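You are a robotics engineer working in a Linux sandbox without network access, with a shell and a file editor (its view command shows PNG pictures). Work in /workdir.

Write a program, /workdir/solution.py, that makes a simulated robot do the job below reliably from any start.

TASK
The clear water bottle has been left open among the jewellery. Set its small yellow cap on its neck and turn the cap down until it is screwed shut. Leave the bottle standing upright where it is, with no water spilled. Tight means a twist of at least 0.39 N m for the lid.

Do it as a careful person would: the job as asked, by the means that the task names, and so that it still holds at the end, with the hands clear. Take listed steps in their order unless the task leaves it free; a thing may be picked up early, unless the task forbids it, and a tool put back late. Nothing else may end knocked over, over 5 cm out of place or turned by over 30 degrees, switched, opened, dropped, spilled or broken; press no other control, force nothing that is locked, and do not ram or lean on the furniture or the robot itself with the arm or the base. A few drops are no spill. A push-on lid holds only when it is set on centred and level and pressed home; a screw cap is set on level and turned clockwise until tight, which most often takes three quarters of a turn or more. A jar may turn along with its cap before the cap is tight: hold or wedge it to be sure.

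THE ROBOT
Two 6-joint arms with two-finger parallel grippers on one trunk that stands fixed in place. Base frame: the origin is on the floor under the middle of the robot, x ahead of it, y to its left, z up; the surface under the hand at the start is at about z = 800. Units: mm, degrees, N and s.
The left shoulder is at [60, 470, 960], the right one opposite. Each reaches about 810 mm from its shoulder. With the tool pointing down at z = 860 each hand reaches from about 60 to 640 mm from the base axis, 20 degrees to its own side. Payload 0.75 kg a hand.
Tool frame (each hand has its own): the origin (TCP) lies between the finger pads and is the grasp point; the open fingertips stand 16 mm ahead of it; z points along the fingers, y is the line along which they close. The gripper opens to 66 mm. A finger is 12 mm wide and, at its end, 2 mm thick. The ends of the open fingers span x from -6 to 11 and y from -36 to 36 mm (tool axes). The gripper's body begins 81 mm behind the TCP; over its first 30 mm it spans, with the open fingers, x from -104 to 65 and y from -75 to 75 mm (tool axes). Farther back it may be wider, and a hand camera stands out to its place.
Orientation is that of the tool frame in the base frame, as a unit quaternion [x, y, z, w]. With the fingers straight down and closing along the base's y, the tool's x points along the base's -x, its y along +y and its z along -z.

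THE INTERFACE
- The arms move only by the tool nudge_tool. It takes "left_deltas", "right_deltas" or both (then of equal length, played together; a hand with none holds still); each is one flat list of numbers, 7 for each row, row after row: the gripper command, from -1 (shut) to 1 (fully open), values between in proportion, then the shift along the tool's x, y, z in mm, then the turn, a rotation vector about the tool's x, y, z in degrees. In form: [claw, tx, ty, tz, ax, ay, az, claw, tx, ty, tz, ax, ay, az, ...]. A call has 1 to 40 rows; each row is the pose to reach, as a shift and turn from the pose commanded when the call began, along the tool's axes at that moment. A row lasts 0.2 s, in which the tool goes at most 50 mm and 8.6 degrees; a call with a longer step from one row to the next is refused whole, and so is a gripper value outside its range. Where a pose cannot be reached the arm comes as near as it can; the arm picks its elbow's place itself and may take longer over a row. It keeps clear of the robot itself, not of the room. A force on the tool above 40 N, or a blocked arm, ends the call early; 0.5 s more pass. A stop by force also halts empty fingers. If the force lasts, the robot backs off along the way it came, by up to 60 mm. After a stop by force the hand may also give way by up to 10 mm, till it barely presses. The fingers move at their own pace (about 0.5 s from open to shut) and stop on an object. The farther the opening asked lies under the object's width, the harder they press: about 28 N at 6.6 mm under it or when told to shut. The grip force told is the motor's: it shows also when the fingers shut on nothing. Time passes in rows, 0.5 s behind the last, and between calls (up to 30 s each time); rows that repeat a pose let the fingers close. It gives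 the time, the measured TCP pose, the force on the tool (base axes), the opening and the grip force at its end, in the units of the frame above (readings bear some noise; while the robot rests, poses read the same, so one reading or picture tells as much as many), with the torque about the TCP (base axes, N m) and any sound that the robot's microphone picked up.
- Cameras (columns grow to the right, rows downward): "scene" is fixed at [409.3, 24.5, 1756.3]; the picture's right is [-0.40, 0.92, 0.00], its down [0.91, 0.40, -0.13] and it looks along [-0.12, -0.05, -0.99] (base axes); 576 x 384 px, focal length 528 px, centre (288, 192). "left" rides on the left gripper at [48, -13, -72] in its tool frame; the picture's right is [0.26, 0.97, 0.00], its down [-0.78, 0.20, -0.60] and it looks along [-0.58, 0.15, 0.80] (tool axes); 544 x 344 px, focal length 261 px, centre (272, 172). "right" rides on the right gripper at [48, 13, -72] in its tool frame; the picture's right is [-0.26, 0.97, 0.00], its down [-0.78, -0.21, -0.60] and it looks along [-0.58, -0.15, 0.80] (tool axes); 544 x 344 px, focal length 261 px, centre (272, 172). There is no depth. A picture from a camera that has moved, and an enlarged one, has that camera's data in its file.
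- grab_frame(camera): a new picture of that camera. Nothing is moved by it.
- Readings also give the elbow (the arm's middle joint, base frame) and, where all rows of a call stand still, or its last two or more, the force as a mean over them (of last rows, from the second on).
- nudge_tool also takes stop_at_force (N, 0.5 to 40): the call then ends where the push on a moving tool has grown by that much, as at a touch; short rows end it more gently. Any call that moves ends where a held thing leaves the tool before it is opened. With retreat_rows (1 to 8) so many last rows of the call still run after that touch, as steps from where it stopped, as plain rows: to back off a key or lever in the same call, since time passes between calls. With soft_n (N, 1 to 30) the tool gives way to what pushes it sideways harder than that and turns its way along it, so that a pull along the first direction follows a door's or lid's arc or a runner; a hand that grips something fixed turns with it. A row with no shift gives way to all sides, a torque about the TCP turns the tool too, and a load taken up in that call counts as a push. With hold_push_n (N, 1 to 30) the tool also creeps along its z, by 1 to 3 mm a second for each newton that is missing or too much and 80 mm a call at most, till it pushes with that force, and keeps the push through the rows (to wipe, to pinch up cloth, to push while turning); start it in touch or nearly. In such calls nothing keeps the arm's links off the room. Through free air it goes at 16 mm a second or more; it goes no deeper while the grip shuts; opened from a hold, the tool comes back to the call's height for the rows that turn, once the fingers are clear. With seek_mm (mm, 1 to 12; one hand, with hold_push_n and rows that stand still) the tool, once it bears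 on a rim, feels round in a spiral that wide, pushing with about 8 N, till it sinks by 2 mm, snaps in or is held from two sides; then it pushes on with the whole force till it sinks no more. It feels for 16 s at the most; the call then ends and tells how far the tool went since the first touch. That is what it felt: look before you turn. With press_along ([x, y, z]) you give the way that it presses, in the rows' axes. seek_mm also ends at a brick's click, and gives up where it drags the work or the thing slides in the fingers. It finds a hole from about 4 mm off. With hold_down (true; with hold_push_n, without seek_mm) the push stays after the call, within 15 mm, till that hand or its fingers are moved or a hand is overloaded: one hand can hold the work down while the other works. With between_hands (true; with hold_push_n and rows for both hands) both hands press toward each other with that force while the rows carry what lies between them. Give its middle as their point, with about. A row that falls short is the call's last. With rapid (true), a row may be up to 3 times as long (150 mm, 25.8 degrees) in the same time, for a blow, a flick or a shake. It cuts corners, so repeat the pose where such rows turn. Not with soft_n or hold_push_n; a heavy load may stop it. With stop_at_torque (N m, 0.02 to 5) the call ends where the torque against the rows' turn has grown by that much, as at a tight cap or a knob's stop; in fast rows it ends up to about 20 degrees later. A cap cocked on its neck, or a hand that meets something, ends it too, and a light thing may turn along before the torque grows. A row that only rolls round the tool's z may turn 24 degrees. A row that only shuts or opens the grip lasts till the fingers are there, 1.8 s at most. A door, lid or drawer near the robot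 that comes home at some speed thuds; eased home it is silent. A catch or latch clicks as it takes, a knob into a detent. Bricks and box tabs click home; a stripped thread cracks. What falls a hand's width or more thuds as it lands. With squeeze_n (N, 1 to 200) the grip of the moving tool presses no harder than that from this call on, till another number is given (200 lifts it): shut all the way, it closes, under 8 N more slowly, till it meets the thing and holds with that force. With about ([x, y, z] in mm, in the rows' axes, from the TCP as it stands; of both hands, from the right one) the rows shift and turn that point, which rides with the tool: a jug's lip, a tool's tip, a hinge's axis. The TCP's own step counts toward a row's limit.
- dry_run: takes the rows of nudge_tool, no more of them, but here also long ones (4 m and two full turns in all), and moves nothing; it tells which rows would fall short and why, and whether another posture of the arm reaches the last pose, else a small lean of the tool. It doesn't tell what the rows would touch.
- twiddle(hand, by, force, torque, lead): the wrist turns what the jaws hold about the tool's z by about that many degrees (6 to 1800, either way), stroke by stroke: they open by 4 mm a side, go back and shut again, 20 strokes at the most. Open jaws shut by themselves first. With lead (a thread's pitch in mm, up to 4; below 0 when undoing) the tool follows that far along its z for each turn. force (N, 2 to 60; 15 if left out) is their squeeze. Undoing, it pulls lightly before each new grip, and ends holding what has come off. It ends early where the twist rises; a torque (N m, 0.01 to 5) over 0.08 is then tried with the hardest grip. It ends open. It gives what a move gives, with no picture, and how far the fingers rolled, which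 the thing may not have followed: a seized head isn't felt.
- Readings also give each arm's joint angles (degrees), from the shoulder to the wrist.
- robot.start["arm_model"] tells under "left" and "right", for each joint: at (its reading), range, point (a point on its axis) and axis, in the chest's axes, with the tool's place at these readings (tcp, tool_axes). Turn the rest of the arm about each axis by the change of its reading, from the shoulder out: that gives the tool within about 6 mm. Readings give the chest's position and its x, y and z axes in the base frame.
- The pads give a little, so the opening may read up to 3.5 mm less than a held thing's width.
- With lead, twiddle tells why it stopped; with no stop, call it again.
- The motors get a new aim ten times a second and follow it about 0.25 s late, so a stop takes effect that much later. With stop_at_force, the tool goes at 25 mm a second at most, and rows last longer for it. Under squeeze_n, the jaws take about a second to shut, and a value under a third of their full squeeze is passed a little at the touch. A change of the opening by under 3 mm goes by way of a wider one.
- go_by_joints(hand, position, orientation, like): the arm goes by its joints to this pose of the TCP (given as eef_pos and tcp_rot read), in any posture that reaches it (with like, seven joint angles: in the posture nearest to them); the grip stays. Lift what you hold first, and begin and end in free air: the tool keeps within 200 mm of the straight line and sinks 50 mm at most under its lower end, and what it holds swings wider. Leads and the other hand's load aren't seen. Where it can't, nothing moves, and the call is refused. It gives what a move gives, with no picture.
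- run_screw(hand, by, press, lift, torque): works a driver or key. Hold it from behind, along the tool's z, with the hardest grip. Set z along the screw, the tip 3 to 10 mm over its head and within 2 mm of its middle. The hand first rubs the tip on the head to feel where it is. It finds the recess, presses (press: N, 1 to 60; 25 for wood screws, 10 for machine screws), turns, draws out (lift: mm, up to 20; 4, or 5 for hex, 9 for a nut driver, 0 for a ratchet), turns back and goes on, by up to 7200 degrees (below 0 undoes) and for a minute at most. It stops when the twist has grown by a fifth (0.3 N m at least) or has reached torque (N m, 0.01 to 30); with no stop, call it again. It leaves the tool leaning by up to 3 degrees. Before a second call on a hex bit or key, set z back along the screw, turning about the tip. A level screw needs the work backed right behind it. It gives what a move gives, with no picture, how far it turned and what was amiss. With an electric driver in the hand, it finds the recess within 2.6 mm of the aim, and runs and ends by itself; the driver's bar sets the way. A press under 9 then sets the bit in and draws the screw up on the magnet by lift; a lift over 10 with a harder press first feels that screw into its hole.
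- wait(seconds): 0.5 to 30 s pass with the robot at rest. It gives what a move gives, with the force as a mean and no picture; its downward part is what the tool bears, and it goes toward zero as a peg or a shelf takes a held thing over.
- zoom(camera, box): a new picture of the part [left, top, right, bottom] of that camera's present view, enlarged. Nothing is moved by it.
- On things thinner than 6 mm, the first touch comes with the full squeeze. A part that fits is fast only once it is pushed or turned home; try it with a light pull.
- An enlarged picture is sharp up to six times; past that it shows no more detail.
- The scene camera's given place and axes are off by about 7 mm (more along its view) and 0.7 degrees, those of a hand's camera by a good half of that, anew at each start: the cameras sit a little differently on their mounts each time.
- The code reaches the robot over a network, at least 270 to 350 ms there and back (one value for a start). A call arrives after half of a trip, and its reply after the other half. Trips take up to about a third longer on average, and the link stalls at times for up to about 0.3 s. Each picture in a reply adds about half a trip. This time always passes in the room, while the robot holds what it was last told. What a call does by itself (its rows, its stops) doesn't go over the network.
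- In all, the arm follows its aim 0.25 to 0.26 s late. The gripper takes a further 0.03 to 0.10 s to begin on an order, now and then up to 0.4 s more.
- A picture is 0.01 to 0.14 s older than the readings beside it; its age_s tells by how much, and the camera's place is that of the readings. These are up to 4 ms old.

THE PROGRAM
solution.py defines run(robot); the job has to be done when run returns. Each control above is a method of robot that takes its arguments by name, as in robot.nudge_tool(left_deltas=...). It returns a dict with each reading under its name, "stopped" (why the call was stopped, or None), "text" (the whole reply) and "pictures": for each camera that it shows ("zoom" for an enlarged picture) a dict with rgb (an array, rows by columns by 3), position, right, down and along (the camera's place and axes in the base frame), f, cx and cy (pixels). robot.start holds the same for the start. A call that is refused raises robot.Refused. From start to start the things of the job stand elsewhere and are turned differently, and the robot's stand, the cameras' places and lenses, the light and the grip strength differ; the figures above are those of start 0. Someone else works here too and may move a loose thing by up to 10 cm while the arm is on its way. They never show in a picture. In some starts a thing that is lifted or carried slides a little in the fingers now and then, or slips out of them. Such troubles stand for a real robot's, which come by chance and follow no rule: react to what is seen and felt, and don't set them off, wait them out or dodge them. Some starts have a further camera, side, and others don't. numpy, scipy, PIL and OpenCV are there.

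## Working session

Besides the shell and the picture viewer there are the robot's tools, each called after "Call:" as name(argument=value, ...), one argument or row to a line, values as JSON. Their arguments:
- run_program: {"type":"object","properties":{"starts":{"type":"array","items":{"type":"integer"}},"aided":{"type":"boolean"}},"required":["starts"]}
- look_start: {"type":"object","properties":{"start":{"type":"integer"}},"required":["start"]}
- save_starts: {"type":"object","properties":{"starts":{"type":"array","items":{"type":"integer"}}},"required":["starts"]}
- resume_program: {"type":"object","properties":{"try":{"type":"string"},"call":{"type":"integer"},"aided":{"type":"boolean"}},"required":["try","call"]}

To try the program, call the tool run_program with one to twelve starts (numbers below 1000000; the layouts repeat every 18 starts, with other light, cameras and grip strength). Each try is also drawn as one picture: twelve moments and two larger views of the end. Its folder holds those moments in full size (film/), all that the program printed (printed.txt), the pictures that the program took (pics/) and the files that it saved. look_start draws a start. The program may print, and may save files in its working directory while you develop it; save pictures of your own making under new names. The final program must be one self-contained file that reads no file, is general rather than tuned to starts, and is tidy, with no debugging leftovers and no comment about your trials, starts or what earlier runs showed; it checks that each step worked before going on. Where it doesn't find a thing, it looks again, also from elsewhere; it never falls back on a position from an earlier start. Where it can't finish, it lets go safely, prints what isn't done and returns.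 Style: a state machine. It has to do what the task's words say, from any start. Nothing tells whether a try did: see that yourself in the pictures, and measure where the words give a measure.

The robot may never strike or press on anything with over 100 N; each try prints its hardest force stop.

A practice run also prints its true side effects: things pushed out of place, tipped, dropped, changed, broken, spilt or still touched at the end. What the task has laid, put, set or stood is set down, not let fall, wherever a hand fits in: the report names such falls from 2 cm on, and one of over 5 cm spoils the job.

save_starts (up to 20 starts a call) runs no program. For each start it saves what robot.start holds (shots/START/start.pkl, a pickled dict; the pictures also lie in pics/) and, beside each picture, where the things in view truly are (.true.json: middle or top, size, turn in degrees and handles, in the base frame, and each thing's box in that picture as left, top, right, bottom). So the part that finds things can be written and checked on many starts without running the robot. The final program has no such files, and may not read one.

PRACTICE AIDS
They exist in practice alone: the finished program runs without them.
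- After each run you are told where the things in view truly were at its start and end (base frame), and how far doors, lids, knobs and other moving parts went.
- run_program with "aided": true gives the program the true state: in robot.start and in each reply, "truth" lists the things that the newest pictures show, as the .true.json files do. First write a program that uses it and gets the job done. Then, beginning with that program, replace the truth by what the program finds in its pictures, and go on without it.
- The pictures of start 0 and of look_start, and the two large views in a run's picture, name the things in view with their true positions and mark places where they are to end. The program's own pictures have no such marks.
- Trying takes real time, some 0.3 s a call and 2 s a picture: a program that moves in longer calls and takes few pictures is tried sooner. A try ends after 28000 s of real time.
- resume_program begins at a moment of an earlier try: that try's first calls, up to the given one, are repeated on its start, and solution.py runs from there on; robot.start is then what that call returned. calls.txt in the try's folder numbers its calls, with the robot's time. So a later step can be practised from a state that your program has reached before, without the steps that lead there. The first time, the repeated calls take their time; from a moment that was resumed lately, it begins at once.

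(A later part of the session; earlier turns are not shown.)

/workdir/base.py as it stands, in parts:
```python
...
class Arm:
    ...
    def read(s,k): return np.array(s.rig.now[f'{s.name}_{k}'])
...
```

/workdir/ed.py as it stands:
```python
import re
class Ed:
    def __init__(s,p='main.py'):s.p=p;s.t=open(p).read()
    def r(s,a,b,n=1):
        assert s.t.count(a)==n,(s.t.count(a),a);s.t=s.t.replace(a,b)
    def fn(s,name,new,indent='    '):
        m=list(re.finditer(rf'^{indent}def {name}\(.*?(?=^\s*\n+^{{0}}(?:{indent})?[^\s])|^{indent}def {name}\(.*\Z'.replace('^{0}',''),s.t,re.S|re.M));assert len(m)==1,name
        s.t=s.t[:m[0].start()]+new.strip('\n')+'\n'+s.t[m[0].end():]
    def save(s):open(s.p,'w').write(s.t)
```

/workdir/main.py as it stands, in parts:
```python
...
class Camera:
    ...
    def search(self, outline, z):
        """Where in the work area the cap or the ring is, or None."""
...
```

```bash
cd /workdir && sed -n 420,830p main.py
```

```text
    def __init__(self, link, name):
        self.link, self.name = link, name
        self.lens = View(link.robot.start["pictures"][name])

    def shift(self):
        return np.zeros(3)

    def placed(self):
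        return self.lens

    def wide(self):
        return View(self.link.call("grab_frame", camera=self.name)["pictures"][self.name], self.shift())

    def close_up(self, point, radius):
        """An enlarged picture round a point, or None where that is out of view."""
        lens = self.placed()
        pixel, half = lens.project(point), max(radius * lens.scale(point), 24) * np.array([1.3, 1.0])
        if np.any(pixel < 0) or np.any(pixel > lens.size):
            return None
        box = np.r_[np.maximum(pixel - half, 0), np.minimum(pixel + half, lens.size)]
        reply = self.link.call("zoom", camera=self.name, box=[int(edge) for edge in box])
        return View(reply["pictures"]["zoom"], self.shift())

    def see(self, outline, guess, slack, axis=UP):
        return find(self.close_up(guess, 20 + slack), outline, guess, slack, axis)

    def confirm(self, outline, guess, z, slack=12.0):
        """Where a thing near the guess is, if its size in the picture suits the height z."""
        seen = self.see(outline, guess, slack)
        if seen is None or seen.contrast + seen.fit < 1.05:
            return None
        origin = self.placed().position
        ray, by_size = unit(seen.centre - origin), norm(seen.centre - origin)
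        slope = max(-ray[2], 0.05)
        by_height = (origin[2] - z) / slope
        errors = np.array([0.03 * by_size, (8 + self.aim_error * by_size) / slope])
        if abs(by_size - by_height) > 2.5 * norm(errors):
            return None
        return at_height(origin + ray * np.average([by_size, by_height], weights=errors ** -2), z)

    def search(self, outline, z):
        """Where in the work area the cap or the ring is, or None."""
        for guess in likely_places(self.wide(), outline, z):
            place = self.confirm(outline, guess, z)
            if place is not None:
                return place
        return None


class HandCamera(Camera):
    """A camera on a hand.  It gives places as that arm's readings have them."""

    aim_error = 0.07

    def __init__(self, arm):
        super().__init__(arm.link, arm.name)
        self.arm = arm
        self.mount = arm.axes.T @ (self.lens.position - arm.position)
        self.mount_axes = arm.axes.T @ self.lens.axes
        self.error = np.zeros(3)

    def shift(self):
        return self.arm.axes @ self.error

    def placed(self):
        self.lens.position = self.arm.point(self.mount + self.error)
        self.lens.axes = self.arm.axes @ self.mount_axes
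        return self.lens

    def calibrate(self):
        self.error = np.zeros(3)
        self.error, score = mount_error(self.wide(), self.arm.position, self.arm.axes, self.arm.opening)
        return score > 0.25


class Arm:
    """One arm, moved to poses (position, axes) in the base frame."""

    def __init__(self, link, name):
        self.link, self.name = link, name
        self.side = 1 if name == "left" else -1
        shoulder = link.robot.start["arm_model"][name]["point"][1]
        self.shoulder = link.readings["chest position"] + np.array(link.readings["chest axes"]).T @ shoulder
        self.command = self.pose
        self.claw = 1.0
        self.sag = SAG
        self.easy_posture = None
        self.camera = HandCamera(self)

    def reading(self, what):
        return np.array(self.link.readings[f"{self.name}_{what}"], float)

    @property
    def position(self):
        return self.reading("eef_pos")

    @property
    def axes(self):
        return Rotation.from_quat(self.reading("tcp_rot")).as_matrix()

    @property
    def pose(self):
        return self.position, self.axes

    @property
    def posture(self):
        return self.reading("joint angles").tolist()

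    @property
    def opening(self):
        return float(self.reading("grip_width"))

    @property
    def heading(self):
        return bearing(np.cross(self.axes[:, 1], UP))

    @property
    def has_cap(self):
        return self.claw < 0 and 28 < self.opening < 34

    @property
    def has_bottle(self):
        return self.claw < 0 and 36 < self.opening < 63

    def point(self, in_tool):
        return self.position + self.axes @ in_tool

    def distance_to(self, point):
        return norm((point - self.shoulder)[:2])

    def bearing_to(self, point):
        return bearing(point - self.shoulder)

    def stretch(self, position, axes):
        return norm(position - WRIST_TO_TCP * axes[:, 2] - self.shoulder)

    def within_reach(self, position, axes):
        """The position, drawn level toward the shoulder as far as the arm's length and joints demand."""
        wrist = position - WRIST_TO_TCP * axes[:, 2] - self.shoulder
        reach = min(level_span(FULL_REACH, wrist[2]),
                    level_span(UPPER_ARM, LOWEST_ELBOW) + level_span(FOREARM, max(LOWEST_ELBOW - wrist[2], 0.0)))
        return position - max(norm(wrist[:2]) - reach, 0.0) * unit(at_height(wrist, 0))

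    def elbow_and_wrist(self, position, axes):
        wrist, span = position - WRIST_TO_TCP * axes[:, 2], min(self.stretch(position, axes), FULL_REACH)
        along = (UPPER_ARM ** 2 - FOREARM ** 2 + span ** 2) / (2 * span)
        frame = frame_about(unit(wrist - self.shoulder), UP)
        return self.shoulder + frame @ [np.sqrt(UPPER_ARM ** 2 - along ** 2), 0, along], wrist

    def wrist_bend(self, position, axes):
        """The angle between forearm and hand.  With none, the wrist cannot turn sideways."""
        elbow, wrist = self.elbow_and_wrist(position, axes)
        return angle_between(wrist - elbow, axes[:, 2])

    def jacobian(self, position, axes):
        """The tool's motion (see motion) for a degree of each joint."""
        elbow, wrist = self.elbow_and_wrist(position, axes)
        left = unit(np.cross(UP, wrist - self.shoulder))
        hinge = unit(np.cross(wrist - elbow, axes[:, 2]) + 1e-6 * left)
        directions = np.array([UP, left, left, unit(wrist - elbow), hinge * np.sign(hinge @ left), axes[:, 2]])
        levers = position - np.array([self.shoulder, self.shoulder, elbow, wrist, wrist, wrist])
        return np.radians(np.c_[np.cross(directions, levers), WRIST_TO_TCP * directions]).T

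    @staticmethod
    def motion(start, end):
        """Shift and turn between two poses, the turn as an arc about the wrist."""
        return np.r_[end[0] - start[0], WRIST_TO_TCP * np.radians(rotation_vector(end[1] @ start[1].T))]

    def joint_change(self, pose, motion):
        jacobian = self.jacobian(*pose)
        return np.linalg.solve(jacobian.T @ jacobian + 0.02 * np.eye(6), jacobian.T @ motion)

    def check(self, reply):
        if reply["stopped"]:
            raise Stopped(reply["stopped"])
        if "out of reach" in reply["text"]:
            shortfall, self.command = norm(self.command[0] - self.position), self.pose
            if shortfall > 40:
                raise Stopped(f"the {self.name} hand fell short of its goal")

    def nudge(self, rows, **options):
        return self.link.call("nudge_tool", **{f"{self.name}_deltas": [float(x) for x in rows]}, **options)

    def play(self, poses):
        for first in range(0, len(poses), 40):
            origin, frame = self.command
            rows = []
            for position, axes in poses[first:first + 40]:
                self.command = (self.within_reach(position, axes), axes)
                rows += [self.claw, *(frame.T @ (self.command[0] - origin)), *rotation_vector(frame.T @ axes)]
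            self.check(self.nudge(rows))

    def go(self, position, axes=None, pace=25.0, free=True):
        """Command a straight move, pace mm a row.  A long one through free air shows the sag."""
        start = origin, frame = self.command
        turn = np.zeros(3) if axes is None else rotation_vector(axes @ frame.T)
        rows = int(max(norm(position - origin) / pace, norm(turn) / 6.0)) + 1
        self.play([(origin + (position - origin) * share, rotation(turn * share) @ frame)
                   for share in np.arange(1, rows + 1) / rows])
        if free and self.wrist_bend(*self.pose) > 15:
            early, late = (self.joint_change(pose, self.motion(start, self.command)) for pose in (start, self.pose))
            steady = np.minimum(early * np.sign(late), np.abs(late)) > 2 * PLAY + 1.5
            lead = self.joint_change(self.pose, self.motion(self.pose, self.command))
            self.sag = np.where(steady, lead - PLAY * np.sign(late), self.sag)

    def steer(self, position, axes, pace=10.0, after=None):
        """Move to a pose, with each joint's aim leading by what its friction takes.

        In touch with something, give the pose aimed at before as after: no push builds up then.
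        """
        goal = (position if after else self.within_reach(position, axes), axes)
        need = self.joint_change(goal, self.motion(after or self.pose, goal))
        lead = self.sag if after else self.joint_change(self.pose, self.motion(self.pose, self.command))
        lacking = self.sag + PLAY * np.sign(need) - lead
        enough = (np.abs(need) < 3) & (lacking * need < 0)
        offset = self.jacobian(*goal) @ (lead + np.where(enough, 0, lacking) * np.clip(np.abs(need) / 0.1, 0, 1))
        self.go(goal[0] + offset[:3], rotation(np.degrees(offset[3:] / WRIST_TO_TCP)) @ axes, pace, not after)

    def swing(self, position, axes, posture=None):
        """Go by the joints, which takes the wrist through its straight position; else go straight."""
        try:
            reply = self.link.call("go_by_joints", hand=self.name, position=position.tolist(),
                                   orientation=Rotation.from_matrix(axes).as_quat().tolist(),
                                   like=posture or self.easy_posture)
        except self.link.robot.Refused:
            self.go(position, axes)
        else:
            self.check(reply)
            self.command = (position, axes)

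    def feel_in(self, direction):
        """Press lightly along a direction, feeling round until what is held sinks in."""
        along = self.command[1].T @ direction
        reply = self.nudge([self.claw, 0, 0, 0, 0, 0, 0] * 10, hold_push_n=5, seek_mm=5, press_along=along.tolist())
        if not reply["stopped"]:
            self.swing(*self.pose, self.posture)  # the command has crept; this sets it anew

    def bear_down(self):
        """Press straight down with a few newtons."""
        goal = (self.position - 24 * UP, self.axes)
        self.steer(*goal, after=goal)

    def grip(self, claw):
        self.claw = claw
        self.play([self.command] * 2)

    def let_go(self, claw=1.0):
        """Ease any downward push, then open the fingers."""
        self.steer(self.position + 0.5 * UP, self.axes, after=self.pose)
        self.grip(claw)

    def rise(self, z=TRAVEL_Z):
        if self.position[2] < z - 10:
            self.steer(at_height(self.position, z), self.axes, 25.0)

    def parking_pose(self, heading=45.0, lean=20.0):
        """The hand drawn back toward its shoulder, looking over the table."""
        heading *= -self.side
        return at_height(self.shoulder + 340 * ahead(heading), 1140), attitude(heading, lean)

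    def offering_pose(self, roll):
        """The hand on its way from leaning down (roll 0) by the outer side to leaning up (roll 180)."""
        heading = self.bearing_to(MEETING_PLACE) + 25 * self.side
        detour = (110 * ahead(heading + 90 * self.side) + 45 * UP) * np.sin(np.radians(roll))
        return MEETING_PLACE + detour, rotation(ahead(heading) * roll * self.side) @ attitude(heading, LEAN)

    def park(self, heading=45.0, lean=20.0):
        if self.axes[2, 2] > 0.3:
            self.go(*self.offering_pose(90))
        if abs(self.axes[2, 1]) > 0.4:
            self.go(*self.parking_pose())
        elif self.axes[2, 2] > -0.3 or abs(self.posture[4]) > 115:
            self.swing(*self.parking_pose())
        self.rise()
        self.go(*self.parking_pose(heading, lean), 35.0)


# ---------------------------------------------------------------- the job

class Job:
    """A state machine: each state is a method that checks its step and gives the next state."""

    VISITS = {"regrip": 30, "turn_cap": 30, "seat_cap": 6, "inspect": 3}  # how often a state may be entered; else 10

    def __init__(self, robot):
        self.link = Link(robot)
        self.arms = self.link.arms
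        self.fixed_cameras = [Camera(self.link, name) for name in robot.start["pictures"]
                              if name not in ("left", "right")]
        self.fixed_cameras.sort(key=lambda camera: camera.lens.axes[2, 2])
        self.capper, self.holder = self.arms
        self.carrier = None                 # the arm that has the loose cap
        self.bottle = self.cap = None       # rough places of the ring and of the loose cap
        self.ring = self.axis = None        # the ring and the bottle's axis as the capper sees them
        self.held = self.held_axis = None   # the cap in the tool frame of the hand that has it
        self.seat_heading = self.first_heading = self.last_heading = 0.0
        self.turn_lean = LEAN
        self.hold_command = None            # the holder's command while it holds the bottle down
        self.drift = np.zeros(3)            # how the neck seems to move for a degree of the capper's heading
        self.overturned = self.at_bottle = self.on_neck = False
        self.cap_height = ON_THREAD
        self.turned = self.twist = 0.0
        self.moments = []                   # the wrists' readings of the twist so far

    def run(self):
        state, visits = self.prepare, Counter()
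        try:
            while state is not None:
                visits[state.__name__] += 1
                if visits[state.__name__] > self.VISITS.get(state.__name__, 10):
                    raise GiveUp(f"the step '{state.__name__}' keeps failing")
                try:
                    state = state()
                except Stopped:
                    state = self.recover
        except (GiveUp, self.link.robot.Refused) as reason:
            self.let_go_safely()
            where = "on the neck but not known to be tight" if self.on_neck else "not on the bottle"
            print(f"Not done: the cap is {where}; {reason}.")

    # ---- finding and planning

    def look_for(self, outline, z):
        """Search with the fixed cameras, then with the free hands' from several places."""
        for camera in self.fixed_cameras:
            place = camera.search(outline, z)
            if place is not None:
                return place
        for heading, lean in ((45, 20), (45, 40), (20, 30), (70, 30), (0, 10), (30, 52), (45, 0)):
            for arm in self.arms:
                arm.park(heading, lean)
            for camera in [arm.camera for arm in self.arms if arm is not self.carrier] + self.fixed_cameras:
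                place = camera.search(outline, z)
                if place is not None:
                    for arm in self.arms:
                        arm.park()
                    return place
        return None

    def find_bottle(self):
        self.bottle = self.look_for(ring_outline, RING_Z)
        if self.bottle is None:
            raise GiveUp("the bottle is nowhere to be seen")
        self.capper, self.holder = sorted(self.arms, key=lambda arm: arm.distance_to(self.bottle))
        self.plan_stroke(self.hold_heading(self.bottle))

    def bottle_has_moved(self):
        """Whether the camera overhead shows the bottle away from where it was found."""
        camera = self.fixed_cameras[0]
        if camera.confirm(ring_outline, self.bottle, RING_Z) is not None:
            return False
        place = camera.search(ring_outline, RING_Z)
        return place is not None and norm(place - self.bottle) > 20

    def hold_heading(self, ring):
        """The holder's heading, turned away from the capper as far as its reach allows."""
        arm, hold = self.holder, at_height(ring, RING_Z - HOLD_BELOW_RING)
        heading = arm.bearing_to(hold)
        for _ in range(25):
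            if arm.stretch(hold, attitude(heading - arm.side, 90)) < FULL_REACH - 6:
                heading -= arm.side
        return heading

    def plan_stroke(self, *hold_headings):
        """Choose the capper's stroke and lean within the room that the holder leaves round the bottle."""
        capper, top = self.capper, self.bottle + 25 * UP
        free = [heading for heading in capper.bearing_to(top) + np.arange(-42, 43)
                if all(capper.side * (taken - heading) >= HANDS_APART for taken in hold_headings)]
        for self.turn_lean, reach, enough in ((LEAN, STROKE_REACH, 55), (52, STROKE_REACH, 50),
                                              (60, STROKE_REACH, 35), (60, EASY_REACH, 18)):
            headings = [heading for heading in free if capper.stretch(top, attitude(heading, self.turn_lean)) < reach]
            if len(headings) > min(enough, max(len(free) - 10, 18)):
                break
        if len(headings) < 18 or self.holder.distance_to(top) > FULL_REACH + WRIST_TO_TCP + 25:
            raise GiveUp("the bottle stands beyond the reach of both hands together")
        self.first_heading, self.last_heading = headings[-1], headings[0]
        self.seat_heading = float(np.clip(capper.bearing_to(top), headings[0], headings[-1]))

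    def pick_heading(self, arm, cap):
        """The heading from which a hand gets at a cap on the table best, or None."""
        choices = []
        for change in range(-80, 81, 4):
            heading = arm.bearing_to(cap) + change
            axes = attitude(heading, LEAN)
            places = [cap - axes @ (PICK_POINT + [0, 0, back]) for back in (0, 90)]
            gap = min(bottle_clearance(place, axes, self.bottle) for place in places)
            bend = min(arm.wrist_bend(place, axes) for place in places)
            if gap > 8 and bend > 14 and max(arm.stretch(place, axes) for place in places) < EASY_REACH:
                choices.append((min(gap, 55) + 2 * min(bend, 25) - 0.3 * abs(change), heading))
        return max(choices)[1] if choices else None

    def choose_picker(self):
        """The arm for the loose cap.  An overturned cap changes hands, so it is the holder's first."""
        for arm in (self.holder, self.capper) if self.overturned else (self.capper, self.holder):
            if self.pick_heading(arm, self.cap) is not None:
                return arm
        raise GiveUp("the cap lies out of reach")

    def shared_spot(self):
        """The place on the table nearest to the cap's last one that both hands get at with ease."""
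        spots = lattice(np.arange(340, 421, 40), np.arange(-120, 121, 40), [CAP_Z])
        for spot in sorted(spots, key=lambda spot: norm(spot - self.cap)):
            if norm((spot - self.bottle)[:2]) > 110 and all(
                    self.pick_heading(arm, spot) is not None for arm in self.arms):
                return spot
        return self.cap

    def see_held_cap(self, view):
        """Sight the cap in the capper's fingers, where it was or has slid to, or None."""
        arm = self.capper
        cap = best_of(find(view, cap_outline, arm.point(self.held), slack, arm.axes @ self.held_axis)
```

```bash
cd /workdir && sed -n 830,1260p main.py
```

```text
        cap = best_of(find(view, cap_outline, arm.point(self.held), slack, arm.axes @ self.held_axis)
                      for slack in (2.2, 9.0))
        if cap is None or cap.fit < 0.6:
            return None
        self.note_grasp(arm, cap)
        return cap

    def cap_is_seated(self):
        """Whether cap and ring, seen as one body, show the held cap down on the thread."""
        guess = self.capper.point(self.held)
        cap = find_cap_on_neck(self.capper.camera.close_up(guess - 6 * self.axis, 28.0), guess, 4.0, self.axis)
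        return cap is not None and (cap.over_ring or ON_RIM) < ON_THREAD + 1

    def see_cap_over_ring(self, slack):
        """Sight the held cap and the ring in one picture.

        Gives the cap's distance from the bottle's axis and its height over the ring, or None.
        """
        arm = self.capper
        guess = arm.point(self.held)
        view = arm.camera.close_up((self.ring + guess) / 2, 22 + (norm(guess - self.ring) + slack) / 2)
        cap = self.see_held_cap(view)
        ring = cap and find(view, ring_outline, self.ring, slack, self.axis)
        if ring is None or norm(cap.centre - ring.centre) < 10:
            return None
        self.ring, self.axis = ring.centre, unit(self.axis + 2 * ring.axis)
        height = float((cap.centre - self.ring) @ self.axis)
        return norm(cap.centre - self.ring - height * self.axis), height

    def see_cap(self, arm, guess, slack, axis):
        view = arm.camera.close_up(guess - 4 * self.on_neck * axis, 22 + slack)
        if not self.on_neck:
            return find(view, cap_outline, guess, slack, axis)
        cap = find_cap_on_neck(view, guess, slack, axis)
        if cap is not None:
            self.cap_height = cap.over_ring or self.cap_height
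            self.ring, self.axis = cap.centre - self.cap_height * cap.axis, unit(self.axis + 2 * cap.axis)
        return cap

    def read_twist(self):
        """The twist on the cap.  Joint friction adds to the turning wrist's reading and takes from the other's."""
        self.moments.append((self.capper.reading("moment")[2] - self.holder.reading("moment")[2]) / 2)
        return self.moments[-1] - np.clip(np.median(self.moments[:16]), 0.05, 0.2)

    def note_grasp(self, arm, cap):
        self.held, self.held_axis = arm.axes.T @ (cap.centre - arm.position), arm.axes.T @ cap.axis

    # ---- moves

    def close_on_cap(self, arm, cap, heading, lean, grasp, side_play):
        """Bring the open fingers round a sighted cap, looking again after each move, and shut them."""
        axis = cap.axis
        for attempt in range(8):
            axes = aligning(UP, axis * np.sign(axis[2])) @ attitude(heading, lean)
            miss = rotation(-UP * heading) @ (cap.centre - arm.point(grasp))
            if np.all(np.abs(miss) < np.array([1.6, side_play, 1.0]) + 0.15 * attempt):
                self.note_grasp(arm, cap)
                arm.grip(-1)
                return arm.has_cap
            above = 16.0 if miss[2] < -30 else 5.0 if miss[2] < -8 and norm(miss[:2]) > 4 else 0.0
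            arm.steer(cap.centre - axes @ grasp + above * UP, axes)
            cap = self.see_cap(arm, cap.centre, 10.0, axis)
            if cap is None:
                return False
            axis = unit(2 * axis + cap.axis)
        return False

    def hover(self, heading, lean, grasp, back, height, aside=0.0):
        """Bring a point of the capper's hand so far behind the ring, over it and away from the holder."""
        arm, axes = self.capper, attitude(heading, lean)
        offset = rotation(UP * heading) @ [-back, aside * arm.side, height]
        # A camera that sees the bottle's axis lean misjudges heights from afar by as much.
        self.ring = self.ring + UP * ((self.ring + offset - arm.point(grasp)) @ (self.axis - UP))
        arm.steer(self.ring + offset - axes @ grasp, axes, 20.0)

    def view_capped_neck(self, heading):
        """Swing the open capper round to a heading and sight the cap on the neck, or None."""
        before, swing = self.ring, heading - self.capper.heading
        self.ring = before + self.drift * swing
        for back, height, slack in ((32, 30, 18.0), (55, 32, 26.0), (85, 45, 38.0)):
            self.hover(heading, self.turn_lean, TURN_POINT, back, height)
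            cap = self.see_cap(self.capper, self.ring + self.cap_height * self.axis, slack, self.axis)
            if cap is not None:
                if abs(swing) > 15:
                    self.drift += ((self.ring - before) / swing - self.drift) * min(abs(swing) / 35, 1)
                return cap
        return None

    def open_over_neck(self):
        """Open the capper's fingers and draw them just clear of the cap."""
        arm = self.capper
        if arm.has_cap:
            self.ring = arm.point(self.held) - self.cap_height * self.axis
        arm.let_go(0.8)
        self.hover(arm.heading, self.turn_lean, TURN_POINT, 32, 30)

    def holder_gate(self):
        """The pose, level and short of the bottle, by which the holder comes and goes."""
        arm = self.holder
        heading = arm.bearing_to(self.bottle)
        place = arm.shoulder + min(arm.distance_to(self.bottle) - 135, 520) * ahead(heading)
        return at_height(place, RING_Z + 20), attitude(heading, 90)

    def release_bottle(self):
        arm = self.holder
        if not self.at_bottle:
            return
        arm.grip(1)
        if norm((arm.position - self.bottle)[:2]) < 100:
            arm.steer(at_height(arm.position, RING_Z - 20), arm.axes)
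            arm.go(arm.command[0] - 80 * ahead(arm.heading), pace=15.0)
        arm.go(*self.holder_gate())
        self.at_bottle = False
        arm.park()

    def put_cap_down(self, spot):
        """Lower the carried cap until the table bears it, and let go."""
        arm = self.carrier
        heading = self.pick_heading(arm, spot)
        axes = attitude(arm.bearing_to(spot) + 30 if heading is None else heading, LEAN)
        arm.park()
        arm.go(at_height(spot, TRAVEL_Z), axes)
        arm.steer(at_height(spot, TABLE + 60), axes, 25.0)
        for _ in range(16):
            z = arm.position[2]
            arm.go(arm.command[0] - 7 * UP, pace=3.0)
            if z - arm.position[2] < 1.0:
                break
        arm.grip(1)
        self.carrier = None
        arm.park()

    def let_go_safely(self):
        steps = [self.open_over_neck] if self.on_neck and self.capper.claw < 0 else []
        steps += [self.capper.park, self.release_bottle]
        if self.carrier is not None:
            steps.append(lambda: self.put_cap_down(self.shared_spot()))
        for step in steps + [self.holder.park]:
            try:
                step()
            except (Stopped, self.link.robot.Refused) as reason:
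                print(f"While letting go: {reason}")

    # ---- states

    def prepare(self):
        """Clear the view of the table and find how the hands' cameras sit."""
        for arm in self.arms:
            for lean in (20, 5, 30):
                arm.park(lean=lean)
                if arm.camera.calibrate():
                    break
            else:
                raise GiveUp(f"the {arm.name} camera does not show its fingers")
            arm.easy_posture = arm.posture
        return self.locate

    def locate(self):
        self.find_bottle()
        self.cap = self.look_for(cap_outline, CAP_Z)
        if self.cap is None:
            raise GiveUp("the cap is nowhere to be seen")
        return self.pick_cap

    def pick_cap(self):
        arm = self.choose_picker()
        heading = self.pick_heading(arm, self.cap)
        axes = attitude(heading, LEAN)
        lookout = self.cap - axes @ (PICK_POINT + [0, 0, 90])
        arm.go(at_height(lookout, TRAVEL_Z + 10), axes, 35.0)
        if self.bottle_has_moved():
            return self.start_over
        arm.steer(lookout, axes, 25.0)
        cap = find_loose_cap(arm.camera.close_up(self.cap, 60.0), self.cap, 40.0)
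        if cap is not None:
            cap = find_loose_cap(arm.camera.close_up(cap.centre, 22.0), cap.centre, 4.0)
        if cap is not None:
            self.overturned = cap.axis[2] < 0
            if arm is self.choose_picker() and self.close_on_cap(arm, cap, heading, LEAN, PICK_POINT, 2.5):
                self.carrier = arm
                arm.go(arm.command[0] + 60 * UP - 30 * ahead(heading), pace=12.0)
                return self.carry_cap
        arm.grip(1)
        arm.park()
        return self.locate

    def carry_cap(self):
        """Bring the cap, right way up in the capper's fingers, to where its camera shows the neck."""
        self.carrier.rise()
        if not self.carrier.has_cap:
            return self.start_over
        if self.overturned:
            return self.hand_over
        if self.carrier is not self.capper:
            self.put_cap_down(self.shared_spot())
            return self.locate
        self.ring, self.axis = self.bottle, UP
        self.hover(self.seat_heading, LEAN, self.held, 90, 62, 80)
        if not self.capper.has_cap:
            return self.start_over
        guess = self.capper.point(self.held)
        cap = find_loose_cap(self.capper.camera.close_up(guess, 30.0), guess, 8.0)
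        self.overturned = cap is not None and cap.axis[2] < 0
        return self.hand_over if self.overturned else self.hold_bottle

    def hand_over(self):
        """Hold the overturned cap up from below, right way up, and take it with the other hand."""
        giver = self.carrier
        taker = self.holder if giver is self.capper else self.capper
        giver.park()
        giver.go(*giver.offering_pose(90))
        place, axes = giver.offering_pose(180)
        giver.go(place - axes @ self.held, axes)
        heading = bearing(axes[:, 2]) + 90 * giver.side
        axes = attitude(heading, LEAN)
        for back in (80, 110, 65):
            taker.grip(1)
            taker.steer(MEETING_PLACE - axes @ (TURN_POINT + [0, 0, back]), axes, 25.0)
            cap = taker.camera.see(cap_outline, MEETING_PLACE, 45.0)
            if cap is not None and self.close_on_cap(taker, cap, heading, LEAN, TURN_POINT, 1.2):
                self.carrier, self.overturned = taker, False
                giver.grip(1)
                giver.go(giver.command[0] - 70 * giver.axes[:, 2], pace=12.0)
                taker.park()
                giver.park()
                return self.carry_cap
            if not giver.has_cap:
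                return self.start_over
        raise GiveUp("the overturned cap does not pass from hand to hand")

    def hold_bottle(self):
        """Centre the holder's fingers on the neck, lower them to the bottle's shoulder and shut them."""
        arm = self.holder
        self.at_bottle = True
        arm.swing(*self.holder_gate())
        if self.bottle_has_moved():
            return self.relocate_bottle
        heading = self.hold_heading(self.bottle)
        arm.steer(self.bottle - 115 * ahead(heading), attitude(heading, 90), 25.0)
        ring = arm.camera.see(ring_outline, self.bottle, 45.0) or arm.camera.see(ring_outline, self.bottle, 80.0)
        if ring is None:
            return self.relocate_bottle
        planned, heading = heading, self.hold_heading(ring.centre)
        self.plan_stroke(planned, heading)
        forward = ahead(heading)
        axis = unit(UP + 3 * (ring.axis - forward * (ring.axis @ forward)))
        axes = aligning(UP, axis) @ attitude(heading, 90)
        for short, slack in ((85, 30.0), (45, 18.0), (0, 13.0), (0, 13.0), (0, 13.0)):
            miss = arm.axes.T @ (ring.centre - arm.position)
            if abs(miss[1]) < 3 and abs(miss[2]) < 8:
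                break
            arm.steer(ring.centre + 6 * UP - short * forward, axes)
            ring = arm.camera.see(ring_outline, ring.centre, slack, axis)
            if ring is None:
                return self.relocate_bottle
        goal = ring.centre - HOLD_BELOW_RING * UP
        for _ in range(3):
            arm.grip(1)
            for _ in range(3):
                arm.steer(goal, axes, 8.0)
                if abs((goal - arm.position) @ axes[:, 1]) < 0.8:
                    break
            arm.grip(-1)
            if not 20 < arm.opening < HOLD_WIDTH - 4:
                break
            goal = arm.position - min((HOLD_WIDTH - arm.opening) / SHOULDER_TAPER, 20) * UP
        if not arm.has_bottle:
            return self.relocate_bottle
        arm.bear_down()
        self.hold_command = arm.command
        return self.sight_neck

    def relocate_bottle(self):
        self.release_bottle()
        self.capper.park(lean=LEAN)
        self.find_bottle()
        return self.carry_cap

    def sight_neck(self):
        """From beside the neck, see where it is and how the cap now sits in the fingers."""
        arm = self.capper
        self.ring, self.axis = self.bottle, UP
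        for slack, places in ((38.0, ((90, 55, 78), (105, 55, 105), (65, 48, 55))),
                              (14.0, ((44, 35, 38), (60, 42, 50)))):
            for place in places:
                self.hover(self.seat_heading, LEAN, self.held, *place)
                if not arm.has_cap:
                    return self.start_over
                ring = arm.camera.see(ring_outline, self.ring, slack, self.axis)
                if ring is not None and ring.contrast > 0.75:
                    self.ring, self.axis = ring.centre, ring.axis
                    break
            else:
                return self.relocate_bottle
        self.see_held_cap(arm.camera.close_up(arm.point(self.held), 30.0))
        self.hover(self.seat_heading, LEAN, self.held, 12, ON_RIM + 10)
        return self.seat_cap

    def seat_cap(self):
        """Bring the cap level and centred over the rim, and lower it onto the thread."""
        arm, tilts, lowered = self.capper, [], False
        for attempt in range(14):
            if not arm.has_cap:
                return self.recover
            seen = self.see_cap_over_ring(8.0 if attempt else 14.0)
            if seen is None:
                break
            aside, height = seen
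            if height < ON_THREAD + 1 and aside < 4 and self.cap_is_seated():
                self.carrier, self.on_neck, self.cap_height, self.turned = None, True, height, 0.0
                self.open_over_neck()
                return self.regrip
            if lowered and aside < 4.5:
                arm.feel_in(-self.axis)
                lowered = False
                continue
            lowered = aside < 1.2 + 0.1 * attempt and height < ON_RIM + 8
            goal = ON_THREAD - 4 if lowered else ON_RIM + (6 if aside > 5 else 3)
            tilts.append(self.held_axis)
            axes = aligning(arm.axes @ unit(np.mean(tilts[-3:], 0)), self.axis) @ arm.axes
            arm.steer(self.ring + goal * self.axis - axes @ self.held, axes, 5.0)
        arm.steer(arm.position + 30 * UP, arm.axes)
        return self.sight_neck

    def regrip(self):
        """Sight the cap from both ends of the stroke, and take it at the stroke's start."""
        self.holder.play([self.hold_command])
        end = self.view_capped_neck(self.last_heading)
        cap = self.view_capped_neck(self.first_heading)
        if cap is None:
            return self.start_over if end is None else self.regrip
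        if not self.close_on_cap(self.capper, cap, self.first_heading, self.turn_lean, TURN_POINT, 1.0):
            self.open_over_neck()
            return self.regrip
        if self.cap_height > ON_THREAD + 1:
            self.carrier, self.on_neck = self.capper, False
            return self.seat_cap
        return self.turn_cap

    def turn_cap(self):
        """One clockwise stroke about the bottle's axis, pushing lightly, until the twist is there."""
        arm = self.capper
        pivot, start_axes = arm.point(self.held), arm.axes
        stroke = self.first_heading - self.last_heading
        aim, angle, strained, twists = (arm.position - 4 * UP, arm.axes), 0.0, 0.0, [0.0]
        while angle < stroke - 1 and strained < 24:
            step = min(4.0 if twists[-1] > TWIST_RISING else 11.0, stroke - angle)
            angle += step
            axes = rotation(-self.axis * angle) @ start_axes
            last, aim = aim, (pivot - self.drift * angle - 4 * UP - axes @ self.held, axes)
            arm.steer(*aim, after=last)
            if not arm.has_cap:
                break
            twists.append(self.read_twist())
            strained += step * (min(twists[-2:]) > TWIST_RISING)
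            self.turned += step
            self.twist = max(self.twist, min(twists[-2:]))
            if self.twist > TWIST_AIM:
                break
        self.open_over_neck()
        if self.twist > TWIST_AIM or strained >= 24:
            return self.inspect
        if self.turned > 1000:
            raise GiveUp("the cap turns without getting tight")
        return self.regrip

    def inspect(self):
        """The cap resists: see that it sits low on the neck and that the twist was enough."""
        for heading in (self.capper.heading, self.first_heading, self.last_heading):
            cap = self.view_capped_neck(heading)
            if cap is not None and self.cap_height < SCREWED_HOME and self.twist > TIGHT:
                return self.finish
        self.twist = 0.0
        return self.regrip

    def finish(self):
        """Take both hands away and see that the shut bottle stands where it stood."""
        self.capper.park()
        self.release_bottle()
        top = self.bottle + 11 * UP
        if all(camera.confirm(cap_outline, top, top[2], 25.0) is None for camera in self.fixed_cameras):
            print("Not confirmed: the cap was turned tight, but no fixed camera shows it over the bottle's place.")
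        else:
            print(f"Done: the cap is screwed home, turned {self.turned:.0f} degrees to {self.twist:.2f} N m.")
        return None

    def recover(self):
        """After a stop or a slip, go on from wherever the cap now is."""
        if self.carrier is not None and self.carrier.has_cap:
            self.carrier.rise()
            return self.sight_neck if self.holder.has_bottle else self.relocate_bottle
        if self.holder.has_bottle and norm((self.capper.position - self.ring)[:2]) < (110 if self.on_neck else 30):
            self.carrier, self.on_neck = None, True
            self.open_over_neck()
            return self.inspect if self.twist > TIGHT else self.regrip
        return self.finish if self.on_neck and self.twist > TIGHT else self.start_over

    def start_over(self):
        """The cap is neither in a hand nor on the neck: clear the table's view and look for it."""
        self.carrier, self.on_neck, self.twist = None, False, 0.0
        self.capper.grip(1)
        self.capper.park()
        self.release_bottle()
        self.holder.grip(1)
        self.holder.park()
        return self.locate


def run(robot):
    Job(robot).run()
```

```bash
cd /workdir && ls -t runs | head -3 && ls -la main*.py solution.py hook.py && cat hook.py && cat tw.py && grep -n "truth" main.py; python -m pyflakes main.py 2>&1 | head
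```

```text
028_start1003
028_start900005
028_start123457
-rw-r--r-- 1 agent agent  4790 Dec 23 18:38 hook.py
-rw-r--r-- 1 agent agent 56493 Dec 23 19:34 main.py
-rw-r--r-- 1 agent agent 40102 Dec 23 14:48 main_v1.py
-rw-r--r-- 1 agent agent 47303 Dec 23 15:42 main_v2.py
-rw-r--r-- 1 agent agent 54086 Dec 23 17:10 main_v3.py
-rw-r--r-- 1 agent agent 56040 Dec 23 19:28 main_v4.py
-rw-r--r-- 1 agent agent 61283 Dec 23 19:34 solution.py

# ================= development hook (not part of the final file)
import pickle, time as _t, traceback
np.set_printoptions(precision=1,suppress=True,linewidth=200)
_MOV=[];_LOG=[];_TXT=[];_J=[None];_N=[0]
def _p(*a): _TXT.append(' '.join(str(x) for x in a))
def _truth():
    T={t['name']:t for t in _J[0].link.readings.get('truth',[])}
    return ' '.join(f"{n[0]}{np.array(T[n]['centre'],int)}y{T[n]['yaw']:.0f}t{T[n]['tilt']}" for n in('water bottle','lid') if n in T)
_call=Link.call
def _c(self,control,**k):
    r=_call(self,control,**k);_N[0]+=1
    if control in('zoom','grab_frame'):
        p=dict(list(r['pictures'].values())[0]);p['rgb']=cv2.imencode('.png',np.ascontiguousarray(p['rgb']))[1]
        cam=[c for c in _J[0].fixed_cameras+[a.camera for a in _J[0].arms] if c.name==k['camera']][0]
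        p['position']=p['position']+cam.shift()
        _LOG.append(dict(cam=k['camera'],pic=p,finds=[],call=_N[0],truth=r.get('truth'),now={a:b for a,b in self.readings.items() if a.startswith(('left_','right_'))}))
    elif control in('nudge_tool','go_by_joints'):
        for a in _J[0].arms:
            if a.name+'_deltas' in k or k.get('hand')==a.name:
                if control=='go_by_joints':_p('SWING')
                o=[b for b in _J[0].arms if b is not a][0]
                odd=[l for l in r['text'].split('\n') if not l.startswith(('left_','right_','time','chest','left joints','right joints','head'))]
                _p(f"#{_N[0]} {r['time']} {a.name[0]}",a.position,'e',a.position-a.command[0],f"h{a.heading:.0f}",'F',a.reading('contact_force').round().astype(int),'Mz %.2f %.2f'%(a.reading('moment')[2],o.reading('moment')[2]),'g',a.opening,'q',np.delete(a.reading('joint angles'),2).round().astype(int),_truth(),*odd)
    return r
Link.call=_c
_st=Arm.steer
def _s(self,position,axes,pace=10.0,after=None):
    before=(self.pose,self.command,self.sag.copy())
    _st(self,position,axes,pace,after)
    _MOV.append(dict(arm=self.name,before=before,goal=(position,axes),pose=self.pose,command=self.command,after=after is not None,n=_N[0]))
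    _TXT[-1]=_TXT[-1].replace(' e ',' miss '+str(self.position-position)+' e ',1)
Arm.steer=_s
_find=find
def find(view,outline,guess,slack,axis=UP,*a,**k):
    s=_find(view,outline,guess,slack,axis,*a,**k)
    if view is None: _p('   OUT OF VIEW');return s
    e=_LOG[-1];e['finds'].append((outline.__name__,np.array(guess),slack,np.array(axis),None if s is None else tuple(s)))
    t=f"   p{len(_LOG)-1} {e['cam']} {outline.__name__[:4]}"
    if s is None:_p(t,'MISS',guess)
    else:
        arm=[a for a in _J[0].arms if a.name==e['cam']]
        _p(t,s.centre,'d',s.centre-guess,'tilt',np.degrees(s.axis[:2]),'v' if s.axis[2]<0 else '',f"{s.contrast:.2f} {s.fit:.2f}",*(['tool',arm[0].axes.T@(s.centre-arm[0].position)] if arm else []))
    return s
_or=Job.see_cap_over_ring
def _o(self,slack):
    r=_or(self,slack)
    if r:_p('   OVER %.1f %.1f ang %.1f'%(*r,angle_between(self.capper.axes@self.held_axis,self.axis)))
    return r
Job.see_cap_over_ring=_o
_fn=find_cap_on_neck
def find_cap_on_neck(view,guess,slack,axis):
    s=_fn(view,guess,slack,axis)
    if view is not None:_LOG[-1]['neck']=(guess,slack,axis)
    _TXT[-1]+=' NONECK' if s is None else f" H{s.over_ring and round(s.over_ring,1)} D{s.centre-guess}";return s
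def _wrap(n):
    f=getattr(Job,n)
    def g(self,*a):
        _p('STATE',n,self.link.readings['time'],f"turned {self.turned:.0f} twist {self.twist:.2f} heads {0 if self.bottle is None else self.hold_heading(self.bottle):.0f} {self.first_heading:.0f} {self.last_heading:.0f} drift",self.drift);return f(self,*a)
    g.__name__=n;setattr(Job,n,g)
_names=[n for n in vars(Job) if callable(getattr(Job,n)) and not n.startswith('__')]
for _n in _names[_names.index('prepare'):]+['let_go_safely']:_wrap(_n)
def run(robot):
    if 'left' not in robot.start.get('pictures',{}) or 'scene' not in robot.start['pictures'] or 'arm_model' not in robot.start:
        P={}
        for c in('scene','side','left','right'):
            try:P.update(robot.grab_frame(camera=c)['pictures'])
            except Exception:pass
        robot.start.update(robot.wait(seconds=0.5));robot.start['pictures']=P
        robot.start.setdefault('arm_model',{'left':{'point':[0,[60,470,0]]},'right':{'point':[0,[60,-470,0]]}})
    j=_J[0]=Job(robot)
    for a in j.arms:
        if a.reading('grip_force')>5 and 'EXP' in globals():a.claw=-1
    try: (globals().get('EXP') or Job.run)(j)
    finally:
        _p('END',j.link.readings['time'],'mount',*[a.camera.error for a in j.arms],'cpu %.0f'%_t.process_time())
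        import re;pickle.dump(_MOV,open('mov.pkl','wb'));open('log.txt','w').write(re.sub(r' +',' ',re.sub(r'\[ +','[',re.sub(r' +\]',']','\n'.join(_TXT))))+'\n');pickle.dump(_LOG,open('log.pkl','wb'))
import sys,re,glob
for pat in sys.argv[1:]:
  for d in sorted(glob.glob(f'runs/{pat}*'),key=lambda d:int(d.split('start')[1])):
    T=open(d+'/log.txt').read()
    if 'STATE inspect' not in T:continue
    L=T.split('STATE inspect')[0].split('STATE turn_cap',1)[1].split('\n')
    out=[];on=True
    for l in L:
        if l.startswith('STATE'):on='turn_cap' in l;out+=['|']*on
        m=re.search(r'Mz (\S+) (\S+) g (\S+)',l);w=re.search(r'w\[.*?\]y(-?\d+)t\d+ l\[.*?\]y(-?\d+)',l)
        if on and m and float(m.group(3))<40:out.append(f"{float(m.group(1))*100:.0f}/{-float(m.group(2))*100:.0f}"+(f"({w.group(1)},{(int(w.group(1))-int(w.group(2)))%360})" if w else ''))
    g=re.findall(r' g (\S+) ',T.split('STATE sight_neck')[0])[-1]
    print(d[5:],'g',g,' '.join(out[-11:-1]))
python3.13: No module named pyflakes
```

```bash
cd /workdir && python tw.py 028 2>&1 | tail -60
```

```text
028_start1003 g 47.0 -43/-2(53,11) | 33/5(53,23) 41/10(53,34) 74/42(53,44) 89/45(53,49) 15/21(53,48) | 100/58(53,58) 107/74(53,61)
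028_start2024 g 52.0 18/-13(-119,222) 24/-5(-119,233) 23/-6(-119,239) 2/-8(-119,240) | 31/7(-119,251) 62/29(-119,262) 68/32(-119,266) 77/45(-119,269) 83/54(-119,272)
028_start3511 g 51.8 24/13(-59,322) | 20/-0(-59,332) 38/7(-59,342) 60/24(-59,352) 61/48(-59,354) 65/47(-59,355) 77/37(-59,357) 81/64(-59,359) 87/51(-59,2)
028_start4700 g 49.7 9/5(-179,137) 1/10(-180,146) 14/4(-179,157) 24/20(-179,168) 56/27(-180,177) 68/19(180,181) 34/11(180,181) | 77/59(177,187) 82/72(174,187)
028_start9001 g 47.7 29/14(-62,329) 22/5(-62,330) | 16/19(-62,341) 42/22(-62,351) 53/27(-62,355) 60/31(-62,358) 68/36(-62,2) 67/58(-63,4) 60/63(-65,6)
028_start15016 g 49.6 32/8(-121,197) 40/-1(-121,197) | 61/18(-121,207) 68/19(-122,210) 73/19(-124,211) 86/27(-125,214) 89/48(-126,216) 60/40(-126,219) 78/41(-129,219)
028_start23456 g 49.9 10/-11(-179,109) | 19/29(-179,119) 10/5(-179,130) 2/1(-180,140) 21/11(-179,152) 54/19(-180,161) 69/42(179,164) 81/40(178,166) 86/38(178,169)
028_start48212 g 50.2 26/-7(-119,237) 28/-2(-119,243) -11/-2(-119,243) | 24/23(-119,254) 53/29(-119,265) 65/24(-119,268) 72/38(-119,272) 76/42(-119,275) 78/55(-119,278)
028_start77777 g 48.5 6/-16(33,11) 17/-1(33,22) 22/-14(33,33) 30/5(33,44) 62/5(33,51) 13/9(33,51) | 79/27(33,61) 83/40(33,63) 70/46(33,63)
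028_start123457 g 49.4 24/8(49,330) 29/-2(49,341) 34/11(49,346) 33/9(49,346) | 16/13(49,357) 56/27(48,7) 72/43(48,11) 86/57(47,14) 88/56(45,15)
028_start500002 g 50.4 | 17/8(86,63) 20/3(86,74) 43/23(86,84) 53/20(86,88) 60/33(85,91) 75/36(85,95) 73/36(85,96) 76/32(85,96) 75/41(85,96)
028_start900005 g 49.6 49/26(110,89) 65/33(109,91) -28/11(109,91) | 60/38(108,99) 68/33(107,101) 74/43(106,102) 83/37(105,102) 93/43(105,104) 104/47(104,105)
```

```bash
cd /workdir && cp main.py main_v5.py && python - <<'E'
from ed import Ed
e=Ed()
e.r("""TIGHT = 0.39
TWIST_AIM = 0.48
""","""TIGHT = 0.39
TWIST_AMPLE = 0.44          # a stroke that stalls short of this gets a second grip
TWIST_AIM = 0.48
""",1)
e.r("""        self.turned = self.twist = 0.0
        self.moments""","""        self.turned = self.twist = 0.0
        self.stalls = 0                     # strokes in which the cap resisted but the twist rose no further
        self.moments""",1)
e.r("""        if self.twist > TWIST_AIM or strained >= 24:
            return self.inspect
""","""        if self.twist > TWIST_AIM:
            return self.inspect
        if strained >= 24:
            self.stalls += 1
            if self.twist > TWIST_AMPLE or self.stalls > 1:
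                return self.inspect
""",1)
e.save()
E
python - <<'E'
import ast,re
src=open('/workdir/main.py').read()
t=ast.parse(src)
names=set()
for n in ast.walk(t):
    if isinstance(n,(ast.FunctionDef,ast.ClassDef)):names.add(n.name)
    if isinstance(n,ast.Name) and isinstance(n.ctx,ast.Store):names.add(n.id)
    if isinstance(n,ast.Attribute) and isinstance(n.ctx,ast.Store):names.add(n.attr)
    if isinstance(n,ast.alias):names.add(n.asname or n.name)
print([n for n in names if len(re.findall(r'\b'+n+r'\b',src))<2])
print(max(len(l) for l in src.split('\n')))
print([l for l in src.split('\n') if re.search(r'trial|tried|debug|start \d|open\(|truth',l)])
E
cat main.py hook.py > solution.py
```

```text
[]
118
[]
```

Call:
run_program(
  starts=[500002,15016],
  aided=true,
)

```text
start 500002: the program ran to its end; ended at 237 s after 164 calls; force stops 0; side effects: none; picture: runs/029_start500002/film.png
truly, at the start (base frame, mm): water bottle middle [486.0, 126.0, 906.0], turned 85.0 degrees; lid middle [370.0, -80.0, 806.0], turned -90.0 degrees
truly, at the end (base frame, mm): water bottle middle [488.0, 127.0, 906.0], turned 86.0 degrees; lid middle [488.0, 127.0, 1010.0], turned 7.0 degrees; rose gold marquise ring middle [529.0, -360.0, 820.0], turned -88.0 degrees; dull gold band middle [535.0, 305.0, 805.0], turned -80.0 degrees; pearl sprig ring middle [552.0, -359.0, 820.0], turned -88.0 degrees; scale tare key middle [498.0, 414.0, 819.0], slid to -0.0 (shut 0.0, open 2.0); gold bar ring middle [510.0, -423.0, 820.0], turned -91.0 degrees; green ring dish middle [550.0, 290.0, 809.0], turned -90.0 degrees; dull silver twist ring middle [562.0, 272.0, 805.0], turned -30.0 degrees; rose gold bar ring middle [531.0, -424.0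, 820.0], turned -91.0 degrees; rose gold spiral ring middle [572.0, -358.0, 819.0], turned -88.0 degrees; shell ring tray middle [564.0, -359.0, 811.0], turned -88.0 degrees; rose gold blossom ring middle [602.0, -292.0, 819.0], turned -91.0 degrees; knot ring tray middle [594.0, -292.0, 811.0], turned -91.0 degrees; rose gold wreath ring middle [552.0, -422.0, 819.0], turned -91.0 degrees; bracelet display block middle [618.0, -182.0, 827.0], turned -90.0 degrees
truly, parts that move: scale tare key slides from 0 (shut) to 2 (open) mm: -0 at the start, -0 to -0 on the way, -0 at the end; cleaner start key slides from 0 (shut) to 2 (open) mm: -0 at the start, -0 to -0 on the way, -0 at the end; cleaner lid turns from 0 (shut) to 105 (open) degrees: -0 at the start, -0 to -0 on the way, -0 at the end
Done: the cap is screwed home, turned 283 degrees to 0.44 N m.

start 15016: the program ran to its end; ended at 272 s after 178 calls; force stops 0; side effects: none; picture: runs/029_start15016/film.png
truly, at the start (base frame, mm): water bottle middle [449.0, -99.0, 906.0], turned -120.0 degrees; lid middle [370.0, -130.0, 806.0], turned -90.0 degrees; rose gold butterfly bracelet chain middle [596.0, -193.0, 844.0]; cleaning drawer middle [403.0, 40.0, 699.0], slid to 0.0 (shut 0.0, open 280.0); bracelet display block middle [618.0, -232.0, 827.0], turned -90.0 degrees
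truly, at the end (base frame, mm): water bottle middle [449.0, -103.0, 906.0], turned -130.0 degrees; lid middle [449.0, -103.0, 1010.0], turned -2.0 degrees; scale tare key middle [498.0, 364.0, 819.0], slid to -0.0 (shut 0.0, open 2.0); dull gold band middle [535.0, 255.0, 805.0], turned -80.0 degrees; green ring dish middle [550.0, 240.0, 809.0], turned -90.0 degrees; dull silver twist ring middle [562.0, 222.0, 805.0], turned -30.0 degrees; rose gold butterfly bracelet chain middle [599.0, -270.0, 844.0]; rose gold knot ring middle [559.0, -341.0, 820.0], turned -91.0 degrees; rose gold marquise ring middle [530.0, -409.0, 820.0], turned -88.0 degrees; silver knot ring middle [581.0, -340.0, 820.0], turned -92.0 degrees; jewellery scale middle [545.0, 400.0, 811.0], turned -90.0 degrees; pearl sprig ring middle [552.0, -408.0, 820.0], turned -88.0 degrees; bracelet display block middle [618.0, -232.0, 827.0], turned -90.0 degrees; silver butterfly bracelet chain middle [636.0, -269.0, 846.0]
truly, parts that move: cleaning drawer slides from 0 (shut) to 280 (open) mm: 0 at the start, 0 to 0 on the way, 0 at the end; scale tare key slides from 0 (shut) to 2 (open) mm: -0 at the start, -0 to -0 on the way, -0 at the end
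Done: the cap is screwed home, turned 301 degrees to 0.57 N m.
```

```bash
cd /workdir && python tw.py 029; cp main.py solution.py && python -c "import solution; print('ok')" && md5sum solution.py
```

```text
029_start15016 g 49.1 22/7(-121,195) 19/-9(-122,195) | 24/-9(-122,206) 50/8(-122,216) 68/37(-125,224) 69/31(-126,226) 72/51(-128,227) 76/87(-129,229) 77/71(-130,233)
029_start500002 g 53.8 16/2(86,46) | 29/11(86,56) 58/11(86,67) 68/21(86,70) 66/27(86,72) 63/48(86,74) 71/53(86,75) 69/34(86,78) 80/45(86,80)
ok
69ffa184445f370d5558e643a08cf780  solution.py
```

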